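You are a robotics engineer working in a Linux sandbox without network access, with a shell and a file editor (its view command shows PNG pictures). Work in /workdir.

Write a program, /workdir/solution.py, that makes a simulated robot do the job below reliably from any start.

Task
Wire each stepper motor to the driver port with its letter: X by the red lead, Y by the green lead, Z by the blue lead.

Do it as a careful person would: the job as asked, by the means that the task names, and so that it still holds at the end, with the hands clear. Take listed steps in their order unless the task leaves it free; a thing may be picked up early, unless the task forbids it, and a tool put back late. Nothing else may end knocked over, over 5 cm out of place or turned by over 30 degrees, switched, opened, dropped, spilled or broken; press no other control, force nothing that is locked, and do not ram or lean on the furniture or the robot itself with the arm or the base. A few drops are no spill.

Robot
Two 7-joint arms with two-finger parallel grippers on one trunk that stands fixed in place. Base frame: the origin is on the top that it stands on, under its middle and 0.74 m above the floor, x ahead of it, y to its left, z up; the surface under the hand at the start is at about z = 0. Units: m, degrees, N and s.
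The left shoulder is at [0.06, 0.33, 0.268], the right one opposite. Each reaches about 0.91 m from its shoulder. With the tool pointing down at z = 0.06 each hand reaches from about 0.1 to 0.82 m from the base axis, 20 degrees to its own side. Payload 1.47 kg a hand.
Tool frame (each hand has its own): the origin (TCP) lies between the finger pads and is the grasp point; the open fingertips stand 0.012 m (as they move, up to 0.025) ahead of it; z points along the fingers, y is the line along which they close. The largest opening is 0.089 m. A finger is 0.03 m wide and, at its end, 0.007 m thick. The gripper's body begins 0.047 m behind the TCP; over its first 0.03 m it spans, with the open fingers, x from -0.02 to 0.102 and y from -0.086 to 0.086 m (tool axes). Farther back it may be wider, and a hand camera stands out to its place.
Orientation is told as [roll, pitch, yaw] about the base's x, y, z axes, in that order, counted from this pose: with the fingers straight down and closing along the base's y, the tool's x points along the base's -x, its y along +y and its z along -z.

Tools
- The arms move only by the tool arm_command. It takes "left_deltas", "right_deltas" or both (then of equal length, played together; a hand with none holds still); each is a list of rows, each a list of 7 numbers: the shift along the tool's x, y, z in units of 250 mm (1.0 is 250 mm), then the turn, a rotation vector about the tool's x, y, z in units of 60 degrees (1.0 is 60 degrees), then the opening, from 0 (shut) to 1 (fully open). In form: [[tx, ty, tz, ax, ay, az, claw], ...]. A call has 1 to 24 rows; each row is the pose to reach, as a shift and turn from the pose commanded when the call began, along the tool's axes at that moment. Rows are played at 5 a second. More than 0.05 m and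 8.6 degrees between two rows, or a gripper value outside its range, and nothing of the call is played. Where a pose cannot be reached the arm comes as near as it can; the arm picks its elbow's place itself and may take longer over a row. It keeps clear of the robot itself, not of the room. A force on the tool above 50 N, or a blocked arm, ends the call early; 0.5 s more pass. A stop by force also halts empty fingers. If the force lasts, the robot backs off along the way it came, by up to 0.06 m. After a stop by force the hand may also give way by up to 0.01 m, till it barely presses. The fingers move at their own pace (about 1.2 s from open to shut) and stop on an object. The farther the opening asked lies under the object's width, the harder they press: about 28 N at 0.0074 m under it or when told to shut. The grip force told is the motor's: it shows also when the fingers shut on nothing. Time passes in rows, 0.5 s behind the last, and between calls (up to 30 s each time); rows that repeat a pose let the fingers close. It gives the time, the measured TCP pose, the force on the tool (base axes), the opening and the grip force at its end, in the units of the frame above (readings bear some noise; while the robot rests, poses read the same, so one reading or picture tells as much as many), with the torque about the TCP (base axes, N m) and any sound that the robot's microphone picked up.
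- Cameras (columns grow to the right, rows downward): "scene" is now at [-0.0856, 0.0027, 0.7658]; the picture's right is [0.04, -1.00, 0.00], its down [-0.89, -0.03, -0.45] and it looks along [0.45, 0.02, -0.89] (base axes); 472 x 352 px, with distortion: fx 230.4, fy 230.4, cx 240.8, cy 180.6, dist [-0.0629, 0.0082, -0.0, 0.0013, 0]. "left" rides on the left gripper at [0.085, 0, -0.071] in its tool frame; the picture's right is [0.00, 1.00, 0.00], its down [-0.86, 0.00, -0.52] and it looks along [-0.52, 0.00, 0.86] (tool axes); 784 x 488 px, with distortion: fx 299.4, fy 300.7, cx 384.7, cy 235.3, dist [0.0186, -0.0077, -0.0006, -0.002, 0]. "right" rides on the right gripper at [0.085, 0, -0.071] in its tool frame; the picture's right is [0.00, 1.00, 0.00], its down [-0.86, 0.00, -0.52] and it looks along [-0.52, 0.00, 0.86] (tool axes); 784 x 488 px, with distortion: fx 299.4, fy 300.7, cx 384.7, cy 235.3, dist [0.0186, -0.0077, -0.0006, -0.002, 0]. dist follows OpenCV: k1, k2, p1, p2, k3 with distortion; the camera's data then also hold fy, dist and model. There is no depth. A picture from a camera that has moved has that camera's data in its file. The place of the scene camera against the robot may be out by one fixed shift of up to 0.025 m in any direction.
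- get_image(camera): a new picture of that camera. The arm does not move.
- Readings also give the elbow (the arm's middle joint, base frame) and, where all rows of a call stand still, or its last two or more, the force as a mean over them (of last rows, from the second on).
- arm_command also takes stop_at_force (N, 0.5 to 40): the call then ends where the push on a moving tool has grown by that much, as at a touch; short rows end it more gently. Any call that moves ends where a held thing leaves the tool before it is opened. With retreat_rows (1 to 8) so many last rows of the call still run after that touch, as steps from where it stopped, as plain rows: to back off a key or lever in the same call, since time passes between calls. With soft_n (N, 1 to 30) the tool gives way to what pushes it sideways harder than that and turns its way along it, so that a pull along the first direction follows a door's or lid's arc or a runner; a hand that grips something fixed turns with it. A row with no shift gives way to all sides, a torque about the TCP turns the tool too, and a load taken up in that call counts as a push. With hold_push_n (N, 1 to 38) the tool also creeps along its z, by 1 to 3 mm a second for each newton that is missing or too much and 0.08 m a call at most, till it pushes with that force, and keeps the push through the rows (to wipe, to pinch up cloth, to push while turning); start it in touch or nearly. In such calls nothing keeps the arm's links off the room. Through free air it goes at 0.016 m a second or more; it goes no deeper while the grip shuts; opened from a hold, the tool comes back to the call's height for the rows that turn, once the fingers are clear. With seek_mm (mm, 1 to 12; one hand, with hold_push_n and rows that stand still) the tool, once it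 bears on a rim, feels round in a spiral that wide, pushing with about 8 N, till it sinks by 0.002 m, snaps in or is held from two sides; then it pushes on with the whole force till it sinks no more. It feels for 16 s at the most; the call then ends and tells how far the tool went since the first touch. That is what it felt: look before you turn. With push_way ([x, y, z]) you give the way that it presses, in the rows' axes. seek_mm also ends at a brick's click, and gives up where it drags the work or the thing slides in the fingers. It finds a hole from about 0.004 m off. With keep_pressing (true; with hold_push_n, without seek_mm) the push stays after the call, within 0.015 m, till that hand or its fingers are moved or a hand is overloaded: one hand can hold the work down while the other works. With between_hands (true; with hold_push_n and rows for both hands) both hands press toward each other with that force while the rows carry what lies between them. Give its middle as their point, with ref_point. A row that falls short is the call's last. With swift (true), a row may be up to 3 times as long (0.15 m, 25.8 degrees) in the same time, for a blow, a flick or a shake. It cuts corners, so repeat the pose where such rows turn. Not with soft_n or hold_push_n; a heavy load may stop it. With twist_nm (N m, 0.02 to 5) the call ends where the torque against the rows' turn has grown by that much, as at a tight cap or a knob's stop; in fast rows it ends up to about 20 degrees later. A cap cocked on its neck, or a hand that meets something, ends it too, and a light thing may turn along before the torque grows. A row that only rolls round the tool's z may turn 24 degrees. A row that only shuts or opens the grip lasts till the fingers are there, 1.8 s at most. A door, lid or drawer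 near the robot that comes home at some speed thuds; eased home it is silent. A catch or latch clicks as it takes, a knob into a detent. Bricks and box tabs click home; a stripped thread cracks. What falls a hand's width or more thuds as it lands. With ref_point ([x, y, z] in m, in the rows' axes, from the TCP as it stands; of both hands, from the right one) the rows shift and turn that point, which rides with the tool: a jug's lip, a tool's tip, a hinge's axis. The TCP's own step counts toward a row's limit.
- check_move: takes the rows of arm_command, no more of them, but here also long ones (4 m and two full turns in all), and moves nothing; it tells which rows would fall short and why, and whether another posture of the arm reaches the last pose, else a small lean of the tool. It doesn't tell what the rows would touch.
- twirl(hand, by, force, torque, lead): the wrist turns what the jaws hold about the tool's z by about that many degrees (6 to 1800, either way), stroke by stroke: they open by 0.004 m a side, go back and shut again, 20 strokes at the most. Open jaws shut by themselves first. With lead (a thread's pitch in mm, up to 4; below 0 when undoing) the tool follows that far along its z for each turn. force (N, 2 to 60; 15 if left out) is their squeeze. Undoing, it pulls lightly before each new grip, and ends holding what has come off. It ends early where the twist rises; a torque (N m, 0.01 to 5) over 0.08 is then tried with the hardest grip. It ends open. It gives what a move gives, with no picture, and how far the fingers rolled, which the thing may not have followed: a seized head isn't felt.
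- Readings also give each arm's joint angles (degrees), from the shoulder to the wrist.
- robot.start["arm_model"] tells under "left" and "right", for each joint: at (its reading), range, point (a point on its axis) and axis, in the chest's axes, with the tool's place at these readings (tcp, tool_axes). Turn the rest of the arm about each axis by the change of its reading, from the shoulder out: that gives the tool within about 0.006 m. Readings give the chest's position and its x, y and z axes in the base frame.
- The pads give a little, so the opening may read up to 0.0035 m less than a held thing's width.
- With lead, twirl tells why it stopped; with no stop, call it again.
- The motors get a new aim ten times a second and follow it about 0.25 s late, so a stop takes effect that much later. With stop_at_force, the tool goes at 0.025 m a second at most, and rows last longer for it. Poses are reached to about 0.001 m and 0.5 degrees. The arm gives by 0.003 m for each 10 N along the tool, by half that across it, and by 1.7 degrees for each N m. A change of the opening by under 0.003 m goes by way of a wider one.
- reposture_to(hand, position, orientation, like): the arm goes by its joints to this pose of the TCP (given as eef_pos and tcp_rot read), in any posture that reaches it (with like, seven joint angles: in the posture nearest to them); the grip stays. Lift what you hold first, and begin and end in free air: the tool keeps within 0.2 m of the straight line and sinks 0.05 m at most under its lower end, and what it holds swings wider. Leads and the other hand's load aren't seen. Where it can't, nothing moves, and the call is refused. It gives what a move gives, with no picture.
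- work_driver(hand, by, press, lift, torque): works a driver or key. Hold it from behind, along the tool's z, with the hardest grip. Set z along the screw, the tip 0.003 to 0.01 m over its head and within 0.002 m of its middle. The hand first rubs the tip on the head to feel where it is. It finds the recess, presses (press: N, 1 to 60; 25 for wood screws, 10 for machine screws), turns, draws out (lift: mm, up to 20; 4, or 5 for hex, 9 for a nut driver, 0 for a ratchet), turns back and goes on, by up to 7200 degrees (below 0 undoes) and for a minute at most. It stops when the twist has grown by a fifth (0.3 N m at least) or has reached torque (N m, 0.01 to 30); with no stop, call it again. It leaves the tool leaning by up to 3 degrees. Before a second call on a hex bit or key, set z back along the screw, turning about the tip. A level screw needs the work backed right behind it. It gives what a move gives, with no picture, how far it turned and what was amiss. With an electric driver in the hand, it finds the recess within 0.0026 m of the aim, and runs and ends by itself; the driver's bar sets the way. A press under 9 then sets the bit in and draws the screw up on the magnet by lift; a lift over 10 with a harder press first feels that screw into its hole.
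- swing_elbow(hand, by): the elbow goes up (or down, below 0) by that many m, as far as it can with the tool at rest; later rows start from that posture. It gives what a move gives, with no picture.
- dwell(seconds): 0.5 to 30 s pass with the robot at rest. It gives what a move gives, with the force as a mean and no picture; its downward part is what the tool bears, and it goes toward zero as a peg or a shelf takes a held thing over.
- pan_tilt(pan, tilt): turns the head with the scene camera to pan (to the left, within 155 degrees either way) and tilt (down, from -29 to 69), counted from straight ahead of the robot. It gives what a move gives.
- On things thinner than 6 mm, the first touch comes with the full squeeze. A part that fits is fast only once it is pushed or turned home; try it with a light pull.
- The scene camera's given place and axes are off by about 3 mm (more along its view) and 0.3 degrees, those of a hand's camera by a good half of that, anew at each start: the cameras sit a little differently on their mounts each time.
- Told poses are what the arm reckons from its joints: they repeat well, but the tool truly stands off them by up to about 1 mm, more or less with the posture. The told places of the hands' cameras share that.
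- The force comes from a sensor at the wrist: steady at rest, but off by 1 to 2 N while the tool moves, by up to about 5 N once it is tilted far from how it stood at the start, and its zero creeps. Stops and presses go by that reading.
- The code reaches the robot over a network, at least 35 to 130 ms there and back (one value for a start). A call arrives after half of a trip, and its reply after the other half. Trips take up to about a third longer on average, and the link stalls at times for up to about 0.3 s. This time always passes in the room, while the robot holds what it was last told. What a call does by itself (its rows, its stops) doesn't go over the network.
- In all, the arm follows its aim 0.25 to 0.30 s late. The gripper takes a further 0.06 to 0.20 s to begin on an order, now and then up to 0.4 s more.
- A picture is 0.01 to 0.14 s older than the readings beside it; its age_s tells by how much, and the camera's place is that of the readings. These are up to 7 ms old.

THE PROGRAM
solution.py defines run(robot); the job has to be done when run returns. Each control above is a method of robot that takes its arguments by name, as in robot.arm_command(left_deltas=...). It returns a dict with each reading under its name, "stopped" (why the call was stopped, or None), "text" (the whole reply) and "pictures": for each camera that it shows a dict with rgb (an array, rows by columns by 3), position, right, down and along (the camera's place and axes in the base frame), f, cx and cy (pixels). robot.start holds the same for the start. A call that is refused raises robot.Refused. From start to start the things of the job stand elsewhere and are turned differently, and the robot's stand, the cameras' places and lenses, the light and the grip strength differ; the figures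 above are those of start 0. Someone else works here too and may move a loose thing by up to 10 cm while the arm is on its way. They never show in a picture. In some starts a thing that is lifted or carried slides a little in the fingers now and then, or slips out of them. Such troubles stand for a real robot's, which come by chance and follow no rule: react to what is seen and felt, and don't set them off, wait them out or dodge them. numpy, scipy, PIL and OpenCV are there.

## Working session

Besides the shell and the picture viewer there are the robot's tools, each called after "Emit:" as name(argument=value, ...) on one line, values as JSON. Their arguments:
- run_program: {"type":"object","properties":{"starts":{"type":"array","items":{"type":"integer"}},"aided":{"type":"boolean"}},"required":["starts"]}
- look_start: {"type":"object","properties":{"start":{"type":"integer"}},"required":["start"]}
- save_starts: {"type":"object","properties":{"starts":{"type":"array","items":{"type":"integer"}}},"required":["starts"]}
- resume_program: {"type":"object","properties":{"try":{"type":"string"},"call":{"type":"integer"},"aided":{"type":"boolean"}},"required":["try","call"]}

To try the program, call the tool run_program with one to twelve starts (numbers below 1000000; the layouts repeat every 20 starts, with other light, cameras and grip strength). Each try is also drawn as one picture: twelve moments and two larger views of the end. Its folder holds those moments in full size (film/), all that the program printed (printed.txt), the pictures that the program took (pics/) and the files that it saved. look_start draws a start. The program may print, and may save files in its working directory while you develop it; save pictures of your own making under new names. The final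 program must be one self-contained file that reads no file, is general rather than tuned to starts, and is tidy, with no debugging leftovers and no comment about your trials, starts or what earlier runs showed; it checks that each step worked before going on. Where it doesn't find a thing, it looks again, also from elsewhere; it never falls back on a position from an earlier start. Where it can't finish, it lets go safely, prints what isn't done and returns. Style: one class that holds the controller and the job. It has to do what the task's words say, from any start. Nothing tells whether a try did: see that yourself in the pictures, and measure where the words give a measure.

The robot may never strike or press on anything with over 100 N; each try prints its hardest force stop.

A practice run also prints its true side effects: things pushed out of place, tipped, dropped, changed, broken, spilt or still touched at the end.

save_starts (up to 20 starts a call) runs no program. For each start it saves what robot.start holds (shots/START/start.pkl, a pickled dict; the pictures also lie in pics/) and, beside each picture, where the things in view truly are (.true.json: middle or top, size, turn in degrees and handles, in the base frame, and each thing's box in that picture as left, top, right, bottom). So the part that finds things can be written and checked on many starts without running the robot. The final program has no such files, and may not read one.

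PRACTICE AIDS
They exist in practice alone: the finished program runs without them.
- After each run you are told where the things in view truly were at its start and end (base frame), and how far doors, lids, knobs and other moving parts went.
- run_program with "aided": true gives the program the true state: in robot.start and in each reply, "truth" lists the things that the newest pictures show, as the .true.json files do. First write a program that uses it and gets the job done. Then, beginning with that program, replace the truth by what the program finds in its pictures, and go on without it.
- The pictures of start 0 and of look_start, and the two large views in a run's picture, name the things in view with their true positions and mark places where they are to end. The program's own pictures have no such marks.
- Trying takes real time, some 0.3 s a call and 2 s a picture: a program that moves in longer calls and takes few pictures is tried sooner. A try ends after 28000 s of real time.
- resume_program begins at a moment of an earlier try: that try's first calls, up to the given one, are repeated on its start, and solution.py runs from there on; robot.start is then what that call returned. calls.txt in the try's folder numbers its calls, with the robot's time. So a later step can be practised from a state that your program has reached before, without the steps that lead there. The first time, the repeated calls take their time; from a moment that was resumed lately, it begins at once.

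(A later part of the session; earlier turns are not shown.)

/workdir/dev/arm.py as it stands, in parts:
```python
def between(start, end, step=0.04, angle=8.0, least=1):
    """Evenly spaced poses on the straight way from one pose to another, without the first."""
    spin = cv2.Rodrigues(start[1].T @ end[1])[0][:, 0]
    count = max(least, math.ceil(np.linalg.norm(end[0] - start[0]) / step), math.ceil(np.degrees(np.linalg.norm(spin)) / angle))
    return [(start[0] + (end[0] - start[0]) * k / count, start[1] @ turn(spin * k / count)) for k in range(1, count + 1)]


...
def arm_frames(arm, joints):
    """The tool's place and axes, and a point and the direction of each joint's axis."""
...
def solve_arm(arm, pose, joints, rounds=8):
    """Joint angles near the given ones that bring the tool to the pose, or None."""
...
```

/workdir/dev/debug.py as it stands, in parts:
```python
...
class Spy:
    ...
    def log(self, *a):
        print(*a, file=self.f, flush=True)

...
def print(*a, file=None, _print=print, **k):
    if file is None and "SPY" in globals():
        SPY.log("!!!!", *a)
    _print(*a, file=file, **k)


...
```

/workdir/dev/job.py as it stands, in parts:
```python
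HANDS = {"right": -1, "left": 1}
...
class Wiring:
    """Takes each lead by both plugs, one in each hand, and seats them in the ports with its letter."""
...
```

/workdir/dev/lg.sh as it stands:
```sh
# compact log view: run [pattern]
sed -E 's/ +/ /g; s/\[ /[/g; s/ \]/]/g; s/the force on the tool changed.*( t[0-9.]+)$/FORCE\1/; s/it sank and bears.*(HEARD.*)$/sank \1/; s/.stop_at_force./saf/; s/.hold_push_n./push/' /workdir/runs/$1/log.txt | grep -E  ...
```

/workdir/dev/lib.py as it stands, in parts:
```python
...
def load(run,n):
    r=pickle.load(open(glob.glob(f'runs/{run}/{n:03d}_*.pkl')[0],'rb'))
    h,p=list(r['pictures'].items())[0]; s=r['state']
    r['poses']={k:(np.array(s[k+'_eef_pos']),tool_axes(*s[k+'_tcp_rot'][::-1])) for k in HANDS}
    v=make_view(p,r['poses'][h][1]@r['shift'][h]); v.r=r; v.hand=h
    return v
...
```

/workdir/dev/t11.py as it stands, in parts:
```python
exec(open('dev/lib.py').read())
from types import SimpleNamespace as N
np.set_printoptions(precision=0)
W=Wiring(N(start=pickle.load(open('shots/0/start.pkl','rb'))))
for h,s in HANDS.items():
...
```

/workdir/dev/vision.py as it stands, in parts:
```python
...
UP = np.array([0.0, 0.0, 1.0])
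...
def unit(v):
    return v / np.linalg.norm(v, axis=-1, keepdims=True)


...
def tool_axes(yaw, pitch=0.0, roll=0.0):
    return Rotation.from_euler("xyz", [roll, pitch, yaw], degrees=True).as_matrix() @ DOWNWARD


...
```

```bash
cd /workdir; sh dev/lg.sh 018_start101 ' [rl] \[|!!|CHECK|REF' 230 | sed -E 's/g[0-9.]+ //g' | sed -n 45,110p
```

```text
106 insert l [363.3 81.1 179.7] [0 65 25] F[-0.4 0.8 0.1] j[134 -70 -98 108 -8 89 -104] t102.0
109 survey>travel r [410.1 -100.7 310.2] [0 31 -10] F[0.3 -0.3 0.1] j[138 -45 -85 92 -17 104 -112] t103.9
111 survey>travel reposture_to l [410.3 199.7 310.3] [0 31 10] F[-0.2 -0.1 0.] j[-62 27 91 99 -6 104 -135] t108.6
116 pick>travel l [378.2 520.3 379.2] [0 10 50] F[-0.1 0.1 -0.1] j[-121 41 120 100 -27 107 -128] t114.9
119 pick>travel r [360.9 -79.5 307.7] [0 -10 -70] F[0. -0.1 -0.2] j[102 -22 -47 117 -24 85 -49] t117.5
121 pick r [455.1 -74.4 154.7] [0 -10 -70] F[0. -0.2 -0.3] j[98 16 -65 120 5 55 -79] t119.6
124 pick r [333.2 -120.3 155.6] [0 -10 -70] F[0.1 -0.4 0.] j[99 -26 -53 143 -34 62 -42] t121.3
127 pick r [357.6 -70.9 76.9] [0 -10 -70] F[0.5 0. 0.] j[114 10 -68 139 1 40 -66] t122.9
130 pick r [361.7 -77.3 43.7] [0 -10 -71] F[0.1 -0.1 -0.2] j[105 17 -60 141 10 34 -72] t125.1
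132 pick r [361.6 -77.6 27.9] [0 -10 -71] F[0.2 0.1 0.] j[100 20 -55 141 14 32 -74] {saf: 6} t126.5
133 pick>close_on>set_fingers r [361.6 -77.7 27.9] [0 -10 -71] F[0.8 0.1 0.6] j[100 20 -55 141 14 32 -74] t128.2
135 pick r [359.7 -78.9 348.1] [0 -10 -70] F[0.2 0. -0.5] j[108 -24 -50 110 -25 92 -47] t131.4
138 catch>travel l [380.4 521. 380.] [0 10 50] F[-0.1 0. 0.3] j[-120 41 119 100 -27 107 -129] t133.1
141 catch>hang>travel r [398.8 -114.3 531.5] [0 27 -80] F[-0.1 0.4 -0.3] j[109 -36 -53 84 -10 97 -46] t135.0
143 catch>hang r [334.5 -97.6 529.8] [0 27 -130] F[-0.2 0.2 -0.5] j[79 -39 -21 106 -17 83 6] t137.1
146 catch>travel l [460.8 179.7 279.5] [0 65 56] F[0. 0.3 0.7] j[-67 49 82 106 13 86 -106] t140.0
148 catch l [410. 113.9 230.3] [0 65 56] F[0.3 0.4 0.6] j[-68 47 84 123 16 70 -109] t141.5
151 catch l [510.4 45.9 229.8] [0 65 56] F[-0.1 0. 0.5] j[-40 55 71 96 12 73 -103] t143.2
154 catch l [459. 80.1 229.5] [0 65 56] F[-0.2 0.2 0.7] j[-54 50 77 111 15 70 -106] t145.0
156 catch>present r [374.2 -134.9 513.4] [0 27 -100] F[0. 0.1 -0.5] j[92 -43 -38 101 -14 88 -27] t146.8
159 catch l [391.3 56.4 239.] [59 52 123] F[0. 0.1 0.9] j[-63 40 82 127 33 66 -83] t151.0
162 catch l [494.7 18.4 168.4] [59 52 123] F[-0.1 0.3 0.1] j[-35 56 62 102 23 66 -80] t152.9
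165 catch l [428.7 14.3 194.7] [59 52 123] F[0. 0.1 0.7] j[-45 48 70 118 29 60 -83] t154.3
168 catch l [438.2 -5. 205.1] [58 53 93] F[0.1 0.5 -0.1] j[-19 62 62 81 12 95 -79] t157.1
170 catch l [411.6 -18.1 195.] [59 52 92] F[0.1 0.1 0.3] j[-20 60 63 87 12 90 -79] t158.5
171 catch>close_on>set_fingers l [411.9 -18.9 194.8] [59 52 92] F[0. 0.2 0.4] j[-20 61 63 87 12 90 -79] t160.1
173 catch r [385.5 -116.6 501.4] [0 27 -90] F[0. -0.1 -0.3] j[99 -42 -45 98 -14 89 -35] | l [392.3 -24.7 173.5] [0 65 56] F[0.3 0. 0.5] j[-44 53 77 123 16 49 -107] t161.8
175 catch r [399.9 -199.4 398.8] [0 45 -65] F[0.2 0.9 -0.8] j[100 -68 -58 111 -14 90 -63] | l [400.4 139.6 189.7] [0 70 46] F[0. -0.4 0.7] j[-60 56 75 115 8 81 -114] t163.9
177 catch r [400.6 -60.3 190.6] [0 70 -45] F[0.3 -0.1 0.] j[125 -89 -90 114 -19 75 -85] t166.8
179 insert>approach r [362.1 -212.7 150.3] [0 65 -40] F[-0.1 0. -0.2] j[105 -87 -92 119 -24 93 -95] | l [362.4 -22.2 150.] [-1 65 24] F[0.1 0.3 0.1] j[-25 63 69 101 1 79 -111] t168.8
183 insert l [202.2 -41.3 123.] [0 65 -1] F[0.2 0.3 0.1] j[-13 63 70 111 -3 80 -114] t172.0
186 insert>push_home l [202.2 -41.8 88.3] [0 65 0] F[-0.1 0. 0.1] j[-11 66 67 111 -5 77 -115] {saf: 8} t174.1
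188 insert>push_home l [201.8 -41.7 71.6] [0 65 0] F[-0.3 -0.8 0.2] j[-10 67 65 111 -7 76 -117] {saf: 5} stopped in row 11 (left hand): FORCE t177.0
189 insert>push_home l [202. -42.4 66.] [0 65 0] F[-0.7 2.7 14.6] j[-9 68 64 110 -7 77 -117] {push: 16} HEARD snap t179.2
190 insert>open_and_back_off>set_fingers l [202. -42.4 66.] [0 65 0] F[0. 0.1 0.3] j[-9 68 64 110 -7 77 -117] t181.0
192 insert>open_and_back_off l [247.5 -42.2 81.3] [1 64 1] F[0.2 0. 0.3] j[-9 67 64 102 -7 84 -117] t182.5
195 insert l [360.5 -21.7 178.] [0 65 25] F[-4.4 -0.9 -2.5] j[-25 60 70 100 4 82 -110] t184.6
197 insert>approach r [362.6 0.9 149.8] [0 65 -25] F[1. 1.6 0.4] j[146 -87 -93 101 -22 85 -92] | l [361.1 187. 150.] [1 65 40] F[-5.5 -8.8 -3.] j[-66 51 73 122 3 83 -121] t187.1
201 insert r [300.6 21.8 114.5] [-2 80 -5] F[5.8 7.8 3.2] j[163 -96 -98 86 -17 103 -101] t189.3
204 insert>push_home r [303.8 22.7 88.] [-1 80 -5] F[3. 4.4 2.2] j[164 -97 -99 84 -19 103 -103] {saf: 8} stopped in row 7 (right hand): the arm was blocked (upper arm on something outside); the c t191.5
206 insert r [304. 21.9 129.] [-1 80 -5] F[1.1 0.8 0.4] j[163 -95 -96 86 -17 103 -99] t193.2
!!!! Setback: the plug did not snap home.
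207 withdraw CHECK right hand would fall short: row 6 (row 6: joint 1 at its end (1 is at the shoulder); short by 0.015 m and 0.0 degrees; another posture of the arm reaches the last pose)
!!!! Setback: a pose is out of reach.
208 withdraw CHECK right hand would fall short: row 6 (row 6: joint 1 at its end (1 is at the shoulder); short by 0.015 m and 0.0 degrees; another posture of the arm reaches the last pose)
!!!! Setback: a pose is out of reach.
209 withdraw CHECK right hand would fall short: row 6 (row 6: joint 1 at its end (1 is at the shoulder); short by 0.015 m and 0.0 degrees; another posture of the arm reaches the last pose)
!!!! Setback: a pose is out of reach.
210 withdraw CHECK right hand would fall short: row 6 (row 6: joint 1 at its end (1 is at the shoulder); short by 0.015 m and 0.0 degrees; another posture of the arm reaches the last pose)
!!!! Setback: a pose is out of reach.
211 withdraw CHECK right hand would fall short: row 6 (row 6: joint 1 at its end (1 is at the shoulder); short by 0.015 m and 0.0 degrees; another posture of the arm reaches the last pose)
!!!! Setback: a pose is out of reach.
```

```bash
cd /workdir; sh dev/lg.sh 018_start100 ' [rl] \[|!!|CHECK|REF|held|true|find_plugs' 260 | sed -n 1,100p
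```

```text
3 survey>travel r [410.2 -99.8 309.6] [0 31 -10] F[0. 0.6 -0.9] g88.8 j[54 11 -34 92 21 106 -151] t2.1
6 survey>travel l [410.2 199.3 309.4] [0 31 10] F[0. -0.1 0.] g88.8 j[50 4 -39 99 13 106 -159] t4.0
 find_plugs [343.8 -51.6 11.] a[7.1 -99.7 2.8] w[99.7 7.2 3.1] m0.039 | [291.2 -60.2 9.2] a[8.9 -99.5 -5.4] w[99.4 8.5 7.1] m0.040
11 pick>travel l [381.6 519.6 381.6] [0 10 50] F[-0.1 -0.2 -0.2] g88.8 j[32 -20 -52 101 -10 100 -147] t11.9
14 pick>travel r [342.5 -29.9 312.] [0 -10 -86] F[-0.1 0.5 -0.3] g32.4 j[64 -7 -12 109 -8 84 -40] t15.2
16 pick r [434.1 -51.1 158.9] [0 -10 -86] F[0. 0.4 -0.3] g32.4 j[56 8 -16 118 -6 59 -51] t17.2
19 pick r [303.9 -60.2 159.] [0 -10 -86] F[-0.1 0.6 0.] g32.4 j[66 -10 -14 138 -10 59 -35] t19.1
22 pick r [342. -21.1 81.1] [0 -10 -86] F[0.2 0.6 -0.1] g32.4 j[65 9 -14 131 -6 47 -39] t20.8
 find_plugs [341.6 -53.3 6.1] a[7.3 -99.7 -1.8] w[99.4 7.1 8.1] m0.017
25 pick r [339.8 -31.6 44.8] [0 -10 -86] F[0.1 0.5 0.3] g32.4 j[64 12 -14 135 -6 40 -38] t23.3
27 pick r [340.5 -30.4 27.9] [0 -10 -86] F[0. 0.4 0.1] g32.4 j[63 15 -13 134 -5 37 -39] {saf: 6} t25.0
28 pick>close_on>set_fingers r [340.2 -30.7 28.1] [0 -10 -86] F[0.1 0.5 0.5] g15.2 j[63 15 -13 134 -5 37 -39] t26.7
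30 pick r [341.4 -29.8 351.7] [0 -10 -86] F[0.2 0.4 -0.4] g15.2 j[61 -6 -9 103 -7 91 -41] t30.1
33 catch>travel l [378.7 520.1 379.8] [0 10 50] F[0.3 -0.1 0.2] g31.6 j[31 -22 -51 102 -11 99 -147] t32.5
36 catch>hang>travel r [307.5 -22. 530.3] [0 27 170] F[-0.3 0. 0.5] g15.6 j[57 -15 8 87 -24 98 69] t36.2
38 catch>hang r [333.8 -97.7 531.5] [0 27 -130] F[-0.7 -0.9 0.3] g15.2 j[72 -38 -18 106 -14 82 4] t39.1
41 catch>travel l [461.4 180.8 280.8] [0 65 56] F[0.4 -0.2 0.1] g31.6 j[34 23 -48 100 56 118 -143] t42.2
43 catch l [409.8 113.7 230.1] [0 65 56] F[0.7 -0.7 -0.1] g31.6 j[46 16 -47 117 58 103 -143] t43.7
 true [([0.355, 0.001, 0.183], -18.0, 34)]
46 catch l [509.4 45.9 229.1] [1 65 57] F[0.5 -0.5 0.1] g31.6 j[38 36 -40 91 71 110 -135] t45.6
 true [([0.355, 0.001, 0.183], -18.0, 34)]
 find_plugs [358.1 2.5 177.8] a[32.1 40.2 -85.7] w[-78.1 62.5 0.] m0.020
49 catch l [460.1 79.5 230.5] [0 65 56] F[0.2 -0.6 0.1] g31.6 j[44 26 -44 105 65 107 -140] t47.5
51 catch>present r [361.2 -136.9 508.8] [0 27 -130] F[-0.6 -0.7 0.] g15.2 j[71 -41 -22 111 -15 80 -1] t49.2
54 catch l [361. 37.8 252.] [0 34 51] F[-0.6 -0.7 0.6] g31.6 j[68 -9 -38 125 29 70 -111] t53.4
 true [([0.378, -0.037, 0.16], -18.0, 34)]
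57 catch l [462.7 -44.4 252.3] [0 34 51] F[0.3 -0.3 0.1] g31.6 j[63 22 -41 93 46 84 -117] t55.3
 true [([0.393, -0.041, 0.166], -32.0, 31)]
60 catch l [401.3 -16.6 226.7] [0 34 51] F[0.2 -0.5 0.2] g31.6 j[69 7 -40 114 41 72 -117] t56.8
 true [([0.357, -0.034, 0.164], -18.0, 32)]
 find_plugs 
 find_plugs 
 find_plugs 
 find_plugs [386.8 -37.9 142.7] a[40.4 45.8 -79.2] w[-91. 28.9 -29.7] m0.092
63 catch l [383.2 -16.8 195.4] [-16 38 59] F[0.7 -1.2 -0.2] g31.6 j[73 -7 -36 138 54 38 -120] t62.6
65 catch l [379.3 -36.7 170.4] [-16 38 59] F[0.2 -0.4 0.1] g31.6 j[75 -1 -36 137 62 37 -125] t64.1
66 catch>close_on>set_fingers l [379.4 -36.5 170.4] [-16 38 58] F[0.1 -0.4 0.] g14.8 j[75 -1 -36 137 62 37 -126] t65.8
68 catch r [385.7 -115.7 500.9] [0 27 -90] F[-0.6 -0.5 -0.7] g15.2 j[92 -37 -43 99 -7 88 -40] | l [393.1 -24.5 173.4] [0 65 57] F[0. -0.6 0.2] g14.8 j[58 24 -41 117 74 92 -141] t67.8
70 catch r [398.7 -199.6 399.7] [0 45 -65] F[-1.7 -0.1 -1.1] g15.2 j[96 -61 -60 112 -8 88 -69] | l [399.5 140.2 190.3] [1 70 45] F[0. -0.9 -0.1] g14.8 j[40 30 -45 109 54 116 -157] t70.0
72 catch r [401.6 -59.8 190.] [0 70 -45] F[-0.7 0.5 -1.5] g15.2 j[126 -80 -93 114 -12 73 -91] t73.0
74 insert>approach r [365.7 -52.8 150.2] [0 65 -25] F[-0.4 0.6 -1.8] g15.2 j[138 -80 -97 106 -17 87 -98] | l [366.3 138.2 150.1] [0 65 40] F[0.4 -0.6 0.] g14.8 j[46 28 -46 116 50 108 -162] t74.4
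 held right true-believed(tool mm) [0.3 0. -0.4] tilt 15 believed 14.7
 held left true-believed(tool mm) [12.4 -0.1 -8.3] tilt 6 believed 9.4
 held right true-believed(tool mm) [1.2 0. -0.8] tilt 15 believed 14.7
 held left true-believed(tool mm) [12.4 -0.1 -8.3] tilt 6 believed 9.4
78 insert r [304.6 -46. 138.1] [-4 70 -19] F[-0.4 1. -2.] g15.2 j[142 -80 -100 110 -14 89 -102] stopped in row 5 (right hand): the arm was blocked (forearm on something outside); the com t77.7
!!!! Setback: a move was stopped.
80 withdraw r [395.5 -70.1 211.7] [-4 70 -19] F[-0.5 1.4 -1.9] g15.2 j[148 -77 -96 86 -9 107 -101] t79.7
82 insert>approach r [362.6 -52.2 149.8] [-1 65 -26] F[-0.5 0.7 -1.6] g15.2 j[138 -77 -98 106 -14 86 -101] | l [362.5 138.3 149.8] [0 65 40] F[0.4 -0.6 -0.1] g14.8 j[46 28 -46 117 50 107 -162] t81.1
 held right true-believed(tool mm) [0.6 -0.4 -0.8] tilt 15 believed 14.8
 held left true-believed(tool mm) [12.4 -0.7 -8.9] tilt 6 believed 9.3
 held right true-believed(tool mm) [0.6 -0.4 -0.8] tilt 15 believed 14.8
 held left true-believed(tool mm) [12.4 -0.7 -8.9] tilt 6 believed 9.3
86 insert r [261.7 -41.1 127.7] [-4 74 -12] F[-0.1 1.2 -2.] g15.2 j[146 -79 -103 112 -12 90 -106] stopped in row 7 (right hand): the arm was blocked (forearm on something outside); the com t84.8
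!!!! Setback: a move was stopped.
88 withdraw r [357. -54.9 195.6] [-4 74 -12] F[-0.6 1.1 -2.1] g4.4 j[152 -78 -99 89 -8 107 -104] t86.8
90 let_hang r [399.9 -60.8 189.6] [-1 70 -46] F[-1.1 -0.1 -1.4] g3.6 j[126 -73 -97 114 -4 72 -97] | l [400. 139.7 190.3] [-1 70 44] F[0. -0.7 -0.1] g14.8 j[40 30 -44 109 55 116 -157] t88.6
92 let_hang l [399.9 239.6 400.3] [0 45 65] F[0.5 -1.3 -0.4] g14.8 j[48 -17 -49 107 27 102 -111] t91.3
94 let_hang r [393.4 25.1 213.4] [1 65 -56] F[-0.9 -0.5 -1.2] g3.6 j[130 -67 -92 123 -3 49 -88] | l [399.5 114.6 531.2] [0 27 80] F[-0.1 -0.7 -0.1] g14.8 j[49 -13 -26 84 20 100 -72] t93.7
95 let_hang>open_and_back_off>set_fingers r [393.1 25. 213.1] [1 65 -56] F[-1. -0.3 -1.1] g52.8 j[130 -67 -92 123 -3 49 -88] t95.5
97 let_hang>open_and_back_off r [418.5 -12.1 234.5] [1 65 -55] F[-1.4 -0.3 -1.4] g52.8 j[126 -67 -90 119 -3 57 -88] t97.1
99 let_hang r [459.6 -81. 229.4] [0 65 -56] F[-1.3 -0.3 -1.1] g52.8 j[122 -68 -93 111 -3 69 -92] t98.5
101 catch>hang l [334. 97.6 530.3] [0 27 130] F[0.1 -0.1 -0.5] g14.8 j[37 -34 0 106 5 81 -12] t100.7
103 catch>travel reposture_to r [459.9 -180.1 280.1] [0 65 -56] F[-1.3 -0.6 -1.1] g52.8 j[-53 26 57 104 33 95 -123] t105.1
105 catch r [510.2 -46.2 229.8] [0 65 -56] F[-1. -0.5 -1.] g32.0 j[-30 41 53 95 30 79 -114] t107.1
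 true [([0.445, 0.096, 0.17], -13.0, 16)]
108 catch r [409.1 -113. 229.7] [1 65 -56] F[-1. -0.5 -1.3] g32.0 j[-53 20 62 120 40 83 -129] t109.0
 true [([0.445, 0.096, 0.17], -13.0, 16)]
 find_plugs [442.6 95.7 163.9] a[-2.2 -20.3 -97.9] w[100. 0.2 -2.3] m0.027
111 catch r [460.9 -80.1 229.5] [0 65 -56] F[-1.2 -0.5 -1.2] g32.0 j[-41 32 57 108 34 79 -121] t110.9
113 catch>present l [291. -16.6 522.6] [0 27 160] F[0.5 0. -0.2] g14.8 j[26 -24 27 97 -3 82 33] t113.6
116 catch r [479.7 7.8 231.9] [-2 53 -62] F[-0.7 -0.4 -1.] g32.0 j[-27 30 56 104 31 66 -107] t117.6
 true [([0.385, 0.042, 0.162], 18.0, 16)]
119 catch r [365.7 -57.8 234.] [-2 53 -61] F[-1. -0.5 -1.1] g32.0 j[-49 -7 63 129 56 84 -130] t119.5
 true [([0.385, 0.041, 0.161], 18.0, 16)]
122 catch r [410.9 -4. 215.3] [-2 53 -62] F[-1. -0.3 -1.3] g32.0 j[-40 19 66 120 40 63 -115] t121.0
 true [([0.384, 0.041, 0.161], 18.0, 16)]
 find_plugs [384.5 40.8 155.2] a[16.9 -23.2 -95.8] w[95.1 29.4 9.7] m0.026
125 catch r [388.2 11.3 203.7] [8 49 -67] F[-0.8 -1.5 0.] g32.0 j[-50 -14 75 134 74 65 -128] t123.2
127 catch r [383. 35.7 185.4] [9 49 -66] F[-1.2 -0.8 -0.8] g32.0 j[-60 -9 90 134 75 57 -129] t124.9
128 catch>close_on>set_fingers r [383.4 35.6 185.5] [9 49 -66] F[-1.1 -0.8 -0.8] g14.8 j[-60 -9 90 134 75 57 -129] t126.5
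130 catch r [393.1 24.6 173.5] [-1 65 -57] F[-1.1 -0.2 -1.1] g14.8 j[-107 -32 121 117 80 101 -143] | l [385.3 116.3 501.4] [0 27 90] F[-0.1 -0.6 0.] g14.8 j[45 -22 -19 99 16 89 -61] t129.1
132 catch r [399.8 -59.5 189.9] [0 70 -45] F[-1.2 0.4 -1.5] g14.8 j[-122 -38 122 107 68 119 -153] | l [399.6 240.3 399.6] [0 45 65] F[0.6 -0.8 -0.3] g14.8 j[51 -19 -52 108 26 101 -110] t131.3
134 catch l [400.8 140.6 189.5] [0 70 45] F[0.4 -0.4 0.2] g14.4 j[44 33 -50 109 56 118 -159] t134.0
136 insert>approach r [361.9 -51.4 150.1] [0 65 -25] F[-0.3 0.6 -1.8] g14.8 j[-118 -43 126 101 58 119 -164] | l [361.3 138.6 149.8] [0 65 40] F[0.1 -0.6 0.1] g14.4 j[52 30 -52 117 52 109 -164] t135.4
 held left true-believed(tool mm) [-9.5 0.6 -27.4] tilt 35 believed 9.7
 held right true-believed(tool mm) [0.8 -0.7 -1.4] tilt 0 believed 0.3
 held left true-believed(tool mm) [-9.3 -0.2 -26.8] tilt 35 believed 9.7
 held right true-believed(tool mm) [0.8 -0.7 -1.4] tilt 0 believed 0.3
140 insert r [202.2 -31.3 123.4] [0 65 -1] F[0.3 1.2 -1.9] g14.8 j[-96 -34 129 117 48 110 -171] t138.8
 held left true-believed(tool mm) [-9.9 -0.5 -27.4] tilt 35 believed 9.7
 held right true-believed(tool mm) [1. -0.9 -2.3] tilt 1 believed 0.2
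143 insert>push_home r [200.8 -29.2 90.2] [0 65 -1] F[0.1 1.2 -1.9] g14.8 j[-97 -39 131 117 51 108 -174] {saf: 8} t141.1
145 insert>push_home r [200.4 -28.6 72.] [0 65 -1] F[-0.1 2.1 -4.3] g14.8 j[-99 -40 134 117 51 105 -175] {saf: 5} stopped in row 12 (right hand): FORCE t144.2
146 insert>push_home r [200.8 -28.5 67.4] [0 66 -1] F[-1.4 -1.7 15.8] g14.8 j[-100 -41 134 116 51 106 -175] {push: 16} HEARD snap t146.4
147 insert>open_and_back_off>set_fingers r [200.8 -28.5 67.4] [0 65 -1] F[0.1 1.2 -1.8] g26.0 j[-99 -41 134 116 51 106 -175] t148.1
149 insert>open_and_back_off r [246.2 -29.8 82.8] [0 65 -1] F[0. 1.3 -1.8] g26.0 j[-106 -43 135 108 49 110 -175] t149.7
 held left true-believed(tool mm) [-10. -0.5 -27.3] tilt 35 believed 9.7
152 insert r [363.4 -51.5 179.7] [0 65 -25] F[-0.5 0.7 -1.9] g26.0 j[-119 -39 126 100 56 120 -161] t152.0
154 insert>approach r [363.4 -112.6 149.5] [0 65 -40] F[-0.5 0. -1.7] g26.0 j[-121 -35 121 116 58 113 -164] | l [363. 76.9 149.9] [0 65 24] F[0.1 -0.5 0.1] g14.4 j[52 37 -43 103 51 114 -163] t153.5
```

```bash
cd /workdir; sh dev/lg.sh 018_start110 'insert.* [rl] \[|!!|CHECK|REF|held|find_label|PIC' 200 | sed -n 18,75p
```

```text
 held left true-believed(tool mm) [-1.1 -0.5 0.] tilt 25 believed 15.2
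 held right true-believed(tool mm) [-0.7 0. 0.6] tilt 2 believed 0.2
78 insert r [202. 102.9 122.6] [0 64 -2] F[0.3 -0.2 -0.1] g15.2 j[64 38 -19 97 51 102 -151] t76.6
79 insert PIC 13 right
 held left true-believed(tool mm) [-0.3 -0.2 -0.4] tilt 25 believed 15.2
 held right true-believed(tool mm) [-1.3 -0.1 0.2] tilt 1 believed 0.5
 find_label [2.1 0.4 0.] s0.92 X0.65 Y0.67 Z0.89
81 insert>push_home r [203.3 103.3 89.4] [0 65 -2] F[0.2 0. -0.2] g15.2 j[63 42 -18 96 52 100 -153] {saf: 8} t78.8
83 insert>push_home r [203.5 104.5 74.2] [0 65 -1] F[0.1 0.7 -2.8] g14.8 j[64 44 -18 95 52 100 -155] {saf: 5} stopped in row 10 (right hand): FORCE t81.5
84 insert>push_home r [203.6 104.6 68.5] [0 66 -1] F[-0.8 -5.6 15.7] g14.8 j[63 45 -17 94 52 100 -155] {push: 16} HEARD snap t83.7
85 insert>open_and_back_off>set_fingers r [203.5 104.6 68.4] [0 65 -1] F[0.2 -0.2 0.] g26.0 j[63 45 -17 94 52 100 -155] t85.6
87 insert>open_and_back_off r [248.7 103.8 82.7] [0 65 -1] F[0.2 0. -0.3] g26.0 j[58 48 -17 86 50 105 -153] t87.1
88 insert PIC 14 right
 held left true-believed(tool mm) [-0.4 -0.1 -0.4] tilt 25 believed 15.2
90 insert r [368.6 82.6 180.2] [0 65 -25] F[-0.3 0. -0.1] g26.0 j[48 40 -24 85 60 109 -141] t89.3
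92 insert>approach r [369. -62.1 149.4] [1 65 -39] F[0.3 0. -0.1] g26.0 j[44 27 -33 114 56 101 -154] | l [368.9 127.4 150.2] [0 65 26] F[0.4 0.7 -0.3] g14.8 j[-52 95 91 107 -29 100 -90] t92.0
93 insert>approach PIC 15 right
 held left true-believed(tool mm) [-1.2 -0.8 -0.3] tilt 25 believed 15.1
94 insert>approach PIC 16 left
 held left true-believed(tool mm) [-1.2 -0.8 -0.3] tilt 25 believed 15.1
96 insert l [305.6 106.6 113.6] [0 80 5] F[0.1 0.5 -0.2] g14.8 j[-39 99 82 101 -23 110 -99] t94.2
97 insert PIC 17 left
 held left true-believed(tool mm) [-1.4 -0.5 0.3] tilt 10 believed 0.1
 find_label [-1.4 -0.5 0.] s0.76 X0.65 Y0.69 Z0.96 E0.70
99 insert>push_home l [303.4 105.9 80.2] [0 80 5] F[0.3 0.3 0.2] g14.8 j[-38 97 77 100 -24 108 -104] {saf: 8} t97.3
101 insert>push_home l [302.7 105.5 74.2] [0 80 5] F[0.2 1.2 2.7] g14.8 j[-37 97 77 99 -24 108 -105] {saf: 5} stopped in row 6 (left hand): FORCE t99.1
103 insert l [302.4 105.4 114.1] [0 80 5] F[0.2 0.5 0.] g14.8 j[-38 94 80 102 -20 108 -102] t100.6
!!!! Setback: the plug did not snap home.
107 insert>approach r [368.5 -65.3 149.5] [0 65 -40] F[0.1 0.2 -0.1] g26.0 j[44 27 -34 114 55 101 -154] | l [369.7 125.1 150.3] [0 65 26] F[0.2 0.4 -0.1] g14.8 j[-51 87 87 108 -23 96 -96] t104.8
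108 insert>approach PIC 18 right
 held left true-believed(tool mm) [-1.1 -0.3 0.3] tilt 25 believed 15.0
109 insert>approach PIC 19 left
 held left true-believed(tool mm) [-1.1 -0.3 0.3] tilt 25 believed 15.0
111 insert l [305. 106.4 113.3] [0 80 6] F[0.4 0.3 -0.1] g14.8 j[-38 94 79 101 -20 108 -103] t107.1
112 insert PIC 20 left
 held left true-believed(tool mm) [-1.1 -0.3 -0.3] tilt 10 believed 0.2
 find_label [-1.3 -0. 0.] s0.73 X0.65 Y0.68 Z0.94 E0.69
114 insert>push_home l [315.6 121.8 80.2] [0 80 6] F[0.3 0.5 0.1] g14.8 j[-38 96 77 98 -23 110 -106] {saf: 8} t109.5
116 insert>push_home l [316.7 121.1 72.8] [0 80 6] F[0.3 0.4 -0.1] g14.8 j[-38 96 76 97 -24 110 -107] {saf: 5} t111.1
118 insert>push_home l [303. 106.8 72.9] [0 80 6] F[0.4 0.6 0.1] g14.8 j[-38 96 76 100 -24 107 -106] {saf: 8} t113.8
120 insert>push_home l [302.8 106.3 67.7] [0 80 5] F[-0.1 1. -0.7] g14.8 j[-37 97 75 99 -24 107 -106] {saf: 5} stopped in row 5 (left hand): FORCE t115.5
121 insert>push_home l [303.6 106.4 62.] [-2 81 3] F[0. 3.2 14.6] g14.8 j[-36 97 75 98 -24 108 -107] {push: 16} t117.7
122 insert>push_home l [303.8 106.2 61.6] [5 81 11] F[0.9 0.2 0.1] g15.2 j[-37 97 74 98 -23 107 -107] {push: 16, 'seek_mm': 4} stopped in row 8 (left hand): it sank and bears again, or is held from tw
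124 insert l [304. 106.2 101.4] [5 81 11] F[0.5 0.4 0.1] g15.2 j[-38 94 77 101 -19 107 -104] t126.5
!!!! Setback: the plug did not snap home.
128 insert>approach r [369.6 -63.9 149.6] [0 65 -40] F[0.3 -0.1 0.] g26.0 j[44 27 -33 114 55 101 -153] | l [369.8 125.8 150.2] [0 65 26] F[0.3 0.5 -0.1] g15.2 j[-51 84 85 108 -21 95 -98] t129.9
129 insert>approach PIC 21 right
 held left true-believed(tool mm) [-0.9 0. 0.3] tilt 23 believed 15.3
130 insert>approach PIC 22 left
 held left true-believed(tool mm) [-0.9 0. 0.3] tilt 23 believed 15.3
132 insert l [304.7 107. 113.1] [-1 80 4] F[0.2 0.3 -0.1] g15.2 j[-38 92 78 101 -19 107 -104] t132.1
133 insert PIC 23 left
 held left true-believed(tool mm) [-1. 0.1 0.2] tilt 8 believed 0.2
 find_label [-2.9 0. 0.] s0.50 X0.58 Y0.65 Z0.65 E0.48
!!!! Setback: the driver's Z label is not where it was.
137 insert>approach r [369.7 -63.6 150.4] [0 65 -40] F[0.1 -0.1 -0.2] g26.0 j[44 27 -33 114 55 101 -153] | l [370.2 126.1 149.9] [-1 65 24] F[0.3 0.5 0.2] g14.8 j[-51 84 85 108 -21 95 -99] t135.7
138 insert>approach PIC 24 right
 held left true-believed(tool mm) [-0.5 0. 0.6] tilt 23 believed 15.1
```

```bash
cd /workdir; cat > dev/t18.py <<'EOF'
exec(open('dev/lib.py').read())
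from types import SimpleNamespace as N
np.set_printoptions(precision=0)
W=Wiring(N(start=pickle.load(open('shots/0/start.pkl','rb'))))
def swivel(h,q):
    A=W.arms[h]; P=arm_frames(A,q)[2]; S,E,Wr=P[0],P[3],P[5]
    n=unit(Wr-S); up=unit(UP-n*n[2]); out=np.cross(up,n)*HANDS[h]
    return np.degrees(np.arctan2((E-S)@out,(E-S)@up)), E
run=sys.argv[1]; last={}
for line in open(f'runs/{run}/log.txt'):
    o=[]
    for m in re.finditer(r' ([rl]) \[([^]]*)\] \[([^]]*)\] F\[[^]]*\] g\S+ j\[([^]]*)\]',line):
        h={'r':'right','l':'left'}[m[1]]; q=np.array(m[4].split(),float); p=np.array(m[2].split(),float)/1000; a=np.array(m[3].split(),float)
        pose=(p,tool_axes(*a[::-1])); pred=''
        if h in last and 'reposture' not in line and 'swing' not in line:
            qq=last[h][0]
            for x in between(last[h][1],pose,0.03,8):
                qq=solve_arm(W.arms[h],x,qq) if qq is not None else None
            pred='None' if qq is None else f'{swivel(h,qq)[0]:.0f}'
        last[h]=q,pose
        s,E=swivel(h,q)
        o.append(f"{m[1]} {p*1000} {a} psi {s:.0f} pred {pred} Ez {E[2]:.2f} j{q}")
    if o: print(' '.join(line.split()[:2]),re.sub(' +',' ',' | '.join(o)))
EOF
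python3 dev/t18.py 018_start101 | head -75
```

```text
3 survey>travel r [ 410. -100. 310.] [ 0. 31. -10.] psi 36 pred Ez 0.52 j[ 139. -30. -97. 93. -5. 101. -124.]
6 survey>travel l [410. 200. 311.] [ 0. 31. 10.] psi -3 pred Ez 0.56 j[ 55. 4. -45. 99. 14. 106. -160.]
11 pick>travel r [ 378. -450. 380.] [ 0. 10. -50.] psi 56 pred 57 Ez 0.50 j[ 60. -44. -52. 107. -25. 106. -117.]
13 pick>travel l [373. 381. 303.] [ 0. -10. -25.] psi -51 pred Ez 0.47 j[-71. -54. 37. 137. 39. 87. 107.]
15 pick l [360. 287. 150.] [ 0. -10. -25.] psi -62 pred -62 Ez 0.42 j[-56. -65. 58. 158. 61. 73. 114.]
18 pick l [418. 404. 150.] [ 0. -10. -26.] psi -45 pred -44 Ez 0.49 j[-84. -45. 65. 147. 57. 63. 97.]
21 pick l [365. 384. 71.] [ 0. -10. -25.] psi -44 pred -44 Ez 0.48 j[-77. -46. 72. 161. 70. 53. 91.]
24 pick l [374. 379. 45.] [ 0. -10. -28.] psi -40 pred -40 Ez 0.50 j[-84. -40. 82. 159. 75. 47. 87.]
26 pick l [374. 378. 28.] [ 0. -10. -28.] psi -47 pred -38 Ez 0.47 j[-88. -47. 88. 158. 83. 51. 82.]
27 pick>close_on>set_fingers l [374. 378. 28.] [ 0. -10. -28.] psi -47 pred -47 Ez 0.47 j[-88. -47. 88. 158. 83. 51. 82.]
29 pick l [372. 380. 344.] [ 0. -10. -25.] psi -59 pred -58 Ez 0.47 j[-78. -56. 36. 130. 39. 95. 105.]
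32 catch>travel r [ 380. -450. 380.] [ 0. 10. -50.] psi 57 pred 57 Ez 0.50 j[ 61. -44. -53. 106. -25. 106. -118.]
34 catch>hang>travel l [400. 115. 531.] [ 0. 27. 80.] psi 30 pred Ez 0.55 j[ 84. -21. -48. 84. 8. 97. -62.]
36 catch>hang l [334. 98. 530.] [ 0. 27. 130.] psi 19 pred 20 Ez 0.54 j[ 59. -36. -12. 107. -6. 81. -2.]
39 catch>travel r [ 460. -180. 279.] [ 0. 65. -57.] psi 53 pred 51 Ez 0.45 j[ 112. -50. -96. 106. 12. 85. -105.]
41 catch r [509. -47. 231.] [ 1. 65. -55.] psi 55 pred 55 Ez 0.42 j[ 137. -57. -106. 96. 10. 72. -101.]
44 catch r [ 410. -114. 230.] [ 1. 65. -56.] psi 51 pred 52 Ez 0.46 j[ 111. -49. -94. 123. 13. 69. -107.]
47 catch r [460. -79. 229.] [ -1. 65. -56.] psi 53 pred 53 Ez 0.44 j[ 125. -53. -101. 110. 12. 71. -104.]
49 catch>present l [347. 138. 520.] [ 0. 27. 100.] psi 41 pred 42 Ez 0.53 j[ 70. -38. -28. 104. -1. 87. -36.]
52 catch r [483. -3. 224.] [ 13. 64. -44.] psi 55 pred 56 Ez 0.42 j[ 138. -56. -103. 105. 11. 62. -105.]
55 catch r [374. -74. 210.] [ 14. 64. -44.] psi 53 pred 53 Ez 0.45 j[ 110. -52. -90. 133. 13. 57. -111.]
58 catch r [416. -15. 204.] [ 14. 64. -43.] psi 53 pred 54 Ez 0.44 j[ 127. -53. -98. 122. 14. 54. -110.]
61 catch r [413. 6. 195.] [ 17. 64. -41.] psi 54 pred 54 Ez 0.43 j[ 130. -54. -99. 123. 14. 49. -111.]
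63 catch r [400. 31. 183.] [ 19. 64. -39.] psi 55 pred 55 Ez 0.42 j[ 133. -56. -100. 125. 14. 44. -111.]
64 catch>close_on>set_fingers r [400. 31. 183.] [ 19. 64. -40.] psi 55 pred 56 Ez 0.43 j[ 133. -56. -99. 125. 14. 44. -111.]
66 catch r [394. 26. 173.] [ 0. 65. -56.] psi 53 pred 53 Ez 0.43 j[ 135. -54. -102. 123. 15. 49. -106.] | l [386. 116. 501.] [ 0. 27. 90.] psi 35 pred 36 Ez 0.54 j[ 78. -30. -38. 99. 1. 87. -48.]
68 catch r [400. -61. 190.] [ 0. 70. -45.] psi 56 pred 56 Ez 0.41 j[ 129. -58. -104. 115. 10. 73. -110.] | l [400. 240. 399.] [ 0. 45. 65.] psi 63 pred 62 Ez 0.47 j[ 85. -51. -62. 110. 0. 92. -82.]
70 catch l [401. 141. 190.] [ 0. 70. 45.] psi 67 pred 67 Ez 0.37 j[ 116. -68. -98. 115. -2. 81. -104.]
72 insert>approach r [363. 62. 149.] [ 0. 65. -25.] psi 57 pred 58 Ez 0.38 j[ 161. -64. -111. 96. 2. 78. -109.] | l [362. 254. 151.] [ 0. 65. 40.] psi 65 pred 64 Ez 0.37 j[ 103. -67. -100. 119. -11. 92. -112.]
76 insert r [202. 82. 124.] [ 0. 65. 0.] psi 59 pred 59 Ez 0.37 j[ 173. -66. -110. 104. -3. 80. -112.]
79 insert>push_home r [204. 83. 90.] [ 0. 65. -1.] psi 60 pred 59 Ez 0.35 j[ 175. -69. -113. 103. -5. 78. -113.]
81 insert>push_home r [205. 82. 74.] [ 1. 65. 0.] psi 61 pred 60 Ez 0.34 j[ 175. -71. -113. 103. -8. 78. -113.]
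82 insert>push_home r [205. 82. 68.] [ 1. 66. 1.] psi 61 pred None Ez 0.34 j[ 175. -72. -114. 102. -8. 78. -114.]
83 insert>open_and_back_off>set_fingers r [205. 82. 68.] [ 1. 66. 1.] psi 61 pred None Ez 0.34 j[ 175. -72. -114. 102. -8. 78. -114.]
85 insert>open_and_back_off r [250. 82. 82.] [ 0. 65. 0.] psi 66 pred None Ez 0.32 j[ 175. -76. -111. 93. -12. 86. -111.]
88 insert r [362. 62. 180.] [ 0. 65. -25.] psi 64 pred 65 Ez 0.37 j[ 158. -68. -104. 95. -2. 80. -102.]
90 insert>approach r [ 362. -106. 149.] [ 0. 65. -40.] psi 62 pred 61 Ez 0.39 j[ 121. -64. -101. 122. -3. 73. -108.] | l [363. 85. 150.] [ 1. 65. 26.] psi 68 pred 68 Ez 0.35 j[ 134. -71. -101. 109. -11. 87. -106.]
94 insert l [303. 61. 113.] [-1. 80. -4.] psi 72 pred 72 Ez 0.29 j[ 158. -82. -108. 91. -11. 110. -114.]
97 insert>push_home l [300. 64. 80.] [-1. 80. -4.] psi 73 pred 72 Ez 0.28 j[ 159. -85. -110. 91. -14. 109. -116.]
99 insert>push_home l [301. 64. 64.] [-1. 80. -4.] psi 72 pred 72 Ez 0.27 j[ 159. -86. -111. 90. -16. 108. -117.]
100 insert>push_home l [301. 63. 56.] [-2. 80. -6.] psi 73 pred 72 Ez 0.26 j[ 160. -88. -112. 88. -16. 109. -118.]
101 insert>open_and_back_off>set_fingers l [301. 63. 56.] [-2. 81. -5.] psi 73 pred 73 Ez 0.26 j[ 160. -88. -112. 88. -16. 109. -117.]
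103 insert>open_and_back_off l [349. 61. 58.] [ 0. 80. -4.] psi 72 pred 72 Ez 0.25 j[ 167. -89. -111. 73. -17. 117. -119.]
106 insert l [363. 81. 180.] [ 0. 65. 25.] psi 69 pred 70 Ez 0.36 j[ 134. -70. -98. 108. -8. 89. -104.]
109 survey>travel r [ 410. -101. 310.] [ 0. 31. -10.] psi 56 pred 55 Ez 0.48 j[ 138. -45. -85. 92. -17. 104. -112.]
111 survey>travel l [410. 200. 310.] [ 0. 31. 10.] psi 33 pred Ez 0.53 j[ -62. 27. 91. 99. -6. 104. -135.]
116 pick>travel l [378. 520. 379.] [ 0. 10. 50.] psi 55 pred 54 Ez 0.51 j[-121. 41. 120. 100. -27. 107. -128.]
119 pick>travel r [361. -80. 308.] [ 0. -10. -70.] psi 21 pred 22 Ez 0.55 j[102. -22. -47. 117. -24. 85. -49.]
121 pick r [455. -74. 155.] [ 0. -10. -70.] psi -15 pred -15 Ez 0.54 j[ 98. 16. -65. 120. 5. 55. -79.]
124 pick r [ 333. -120. 156.] [ 0. -10. -70.] psi 23 pred 26 Ez 0.55 j[ 99. -26. -53. 143. -34. 62. -42.]
127 pick r [358. -71. 77.] [ 0. -10. -70.] psi -9 pred -10 Ez 0.55 j[114. 10. -68. 139. 1. 40. -66.]
130 pick r [362. -77. 44.] [ 0. -10. -71.] psi -15 pred -15 Ez 0.54 j[105. 17. -60. 141. 10. 34. -72.]
132 pick r [362. -78. 28.] [ 0. -10. -71.] psi -16 pred -17 Ez 0.53 j[100. 20. -55. 141. 14. 32. -74.]
133 pick>close_on>set_fingers r [362. -78. 28.] [ 0. -10. -71.] psi -16 pred -16 Ez 0.53 j[100. 20. -55. 141. 14. 32. -74.]
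135 pick r [360. -79. 348.] [ 0. -10. -70.] psi 26 pred 28 Ez 0.55 j[108. -24. -50. 110. -25. 92. -47.]
138 catch>travel l [380. 521. 380.] [ 0. 10. 50.] psi 55 pred 55 Ez 0.51 j[-120. 41. 119. 100. -27. 107. -129.]
141 catch>hang>travel r [ 399. -114. 532.] [ 0. 27. -80.] psi 57 pred 57 Ez 0.52 j[109. -36. -53. 84. -10. 97. -46.]
143 catch>hang r [334. -98. 530.] [ 0. 27. -130.] psi 36 pred 36 Ez 0.53 j[ 79. -39. -21. 106. -17. 83. 6.]
146 catch>travel l [461. 180. 280.] [ 0. 65. 56.] psi 51 pred 50 Ez 0.45 j[ -67. 49. 82. 106. 13. 86. -106.]
148 catch l [410. 114. 230.] [ 0. 65. 56.] psi 48 pred 49 Ez 0.46 j[ -68. 47. 84. 123. 16. 70. -109.]
151 catch l [510. 46. 230.] [ 0. 65. 56.] psi 52 pred 53 Ez 0.42 j[ -40. 55. 71. 96. 12. 73. -103.]
154 catch l [459. 80. 230.] [ 0. 65. 56.] psi 49 pred 50 Ez 0.45 j[ -54. 50. 77. 111. 15. 70. -106.]
156 catch>present r [ 374. -135. 513.] [ 0. 27. -100.] psi 58 pred 58 Ez 0.51 j[ 92. -43. -38. 101. -14. 88. -27.]
159 catch l [391. 56. 239.] [ 59. 52. 123.] psi 41 pred 42 Ez 0.49 j[-63. 40. 82. 127. 33. 66. -83.]
162 catch l [495. 18. 168.] [ 59. 52. 123.] psi 47 pred 47 Ez 0.41 j[-35. 56. 62. 102. 23. 66. -80.]
165 catch l [429. 14. 195.] [ 59. 52. 123.] psi 44 pred 45 Ez 0.45 j[-45. 48. 70. 118. 29. 60. -83.]
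168 catch l [438. -5. 205.] [58. 53. 93.] psi 51 pred 52 Ez 0.38 j[-19. 62. 62. 81. 12. 95. -79.]
170 catch l [412. -18. 195.] [59. 52. 92.] psi 51 pred 51 Ez 0.39 j[-20. 60. 63. 87. 12. 90. -79.]
171 catch>close_on>set_fingers l [412. -19. 195.] [59. 52. 92.] psi 51 pred 52 Ez 0.39 j[-20. 61. 63. 87. 12. 90. -79.]
173 catch r [ 386. -117. 501.] [ 0. 27. -90.] psi 59 pred 57 Ez 0.51 j[ 99. -42. -45. 98. -14. 89. -35.] | l [392. -25. 174.] [ 0. 65. 56.] psi 51 pred 52 Ez 0.43 j[ -44. 53. 77. 123. 16. 49. -107.]
175 catch r [ 400. -199. 399.] [ 0. 45. -65.] psi 85 pred 86 Ez 0.40 j[100. -68. -58. 111. -14. 90. -63.] | l [400. 140. 190.] [ 0. 70. 46.] psi 53 pred 53 Ez 0.42 j[ -60. 56. 75. 115. 8. 81. -114.]
177 catch r [401. -60. 191.] [ 0. 70. -45.] psi 89 pred 88 Ez 0.27 j[125. -89. -90. 114. -19. 75. -85.]
179 insert>approach r [ 362. -213. 150.] [ 0. 65. -40.] psi 86 pred 87 Ez 0.28 j[105. -87. -92. 119. -24. 93. -95.] | l [362. -22. 150.] [-1. 65. 24.] psi 56 pred 57 Ez 0.38 j[ -25. 63. 69. 101. 1. 79. -111.]
183 insert l [202. -41. 123.] [ 0. 65. -1.] psi 57 pred 58 Ez 0.39 j[ -13. 63. 70. 111. -3. 80. -114.]
186 insert>push_home l [202. -42. 88.] [ 0. 65. 0.] psi 58 pred 57 Ez 0.37 j[ -11. 66. 67. 111. -5. 77. -115.]
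```

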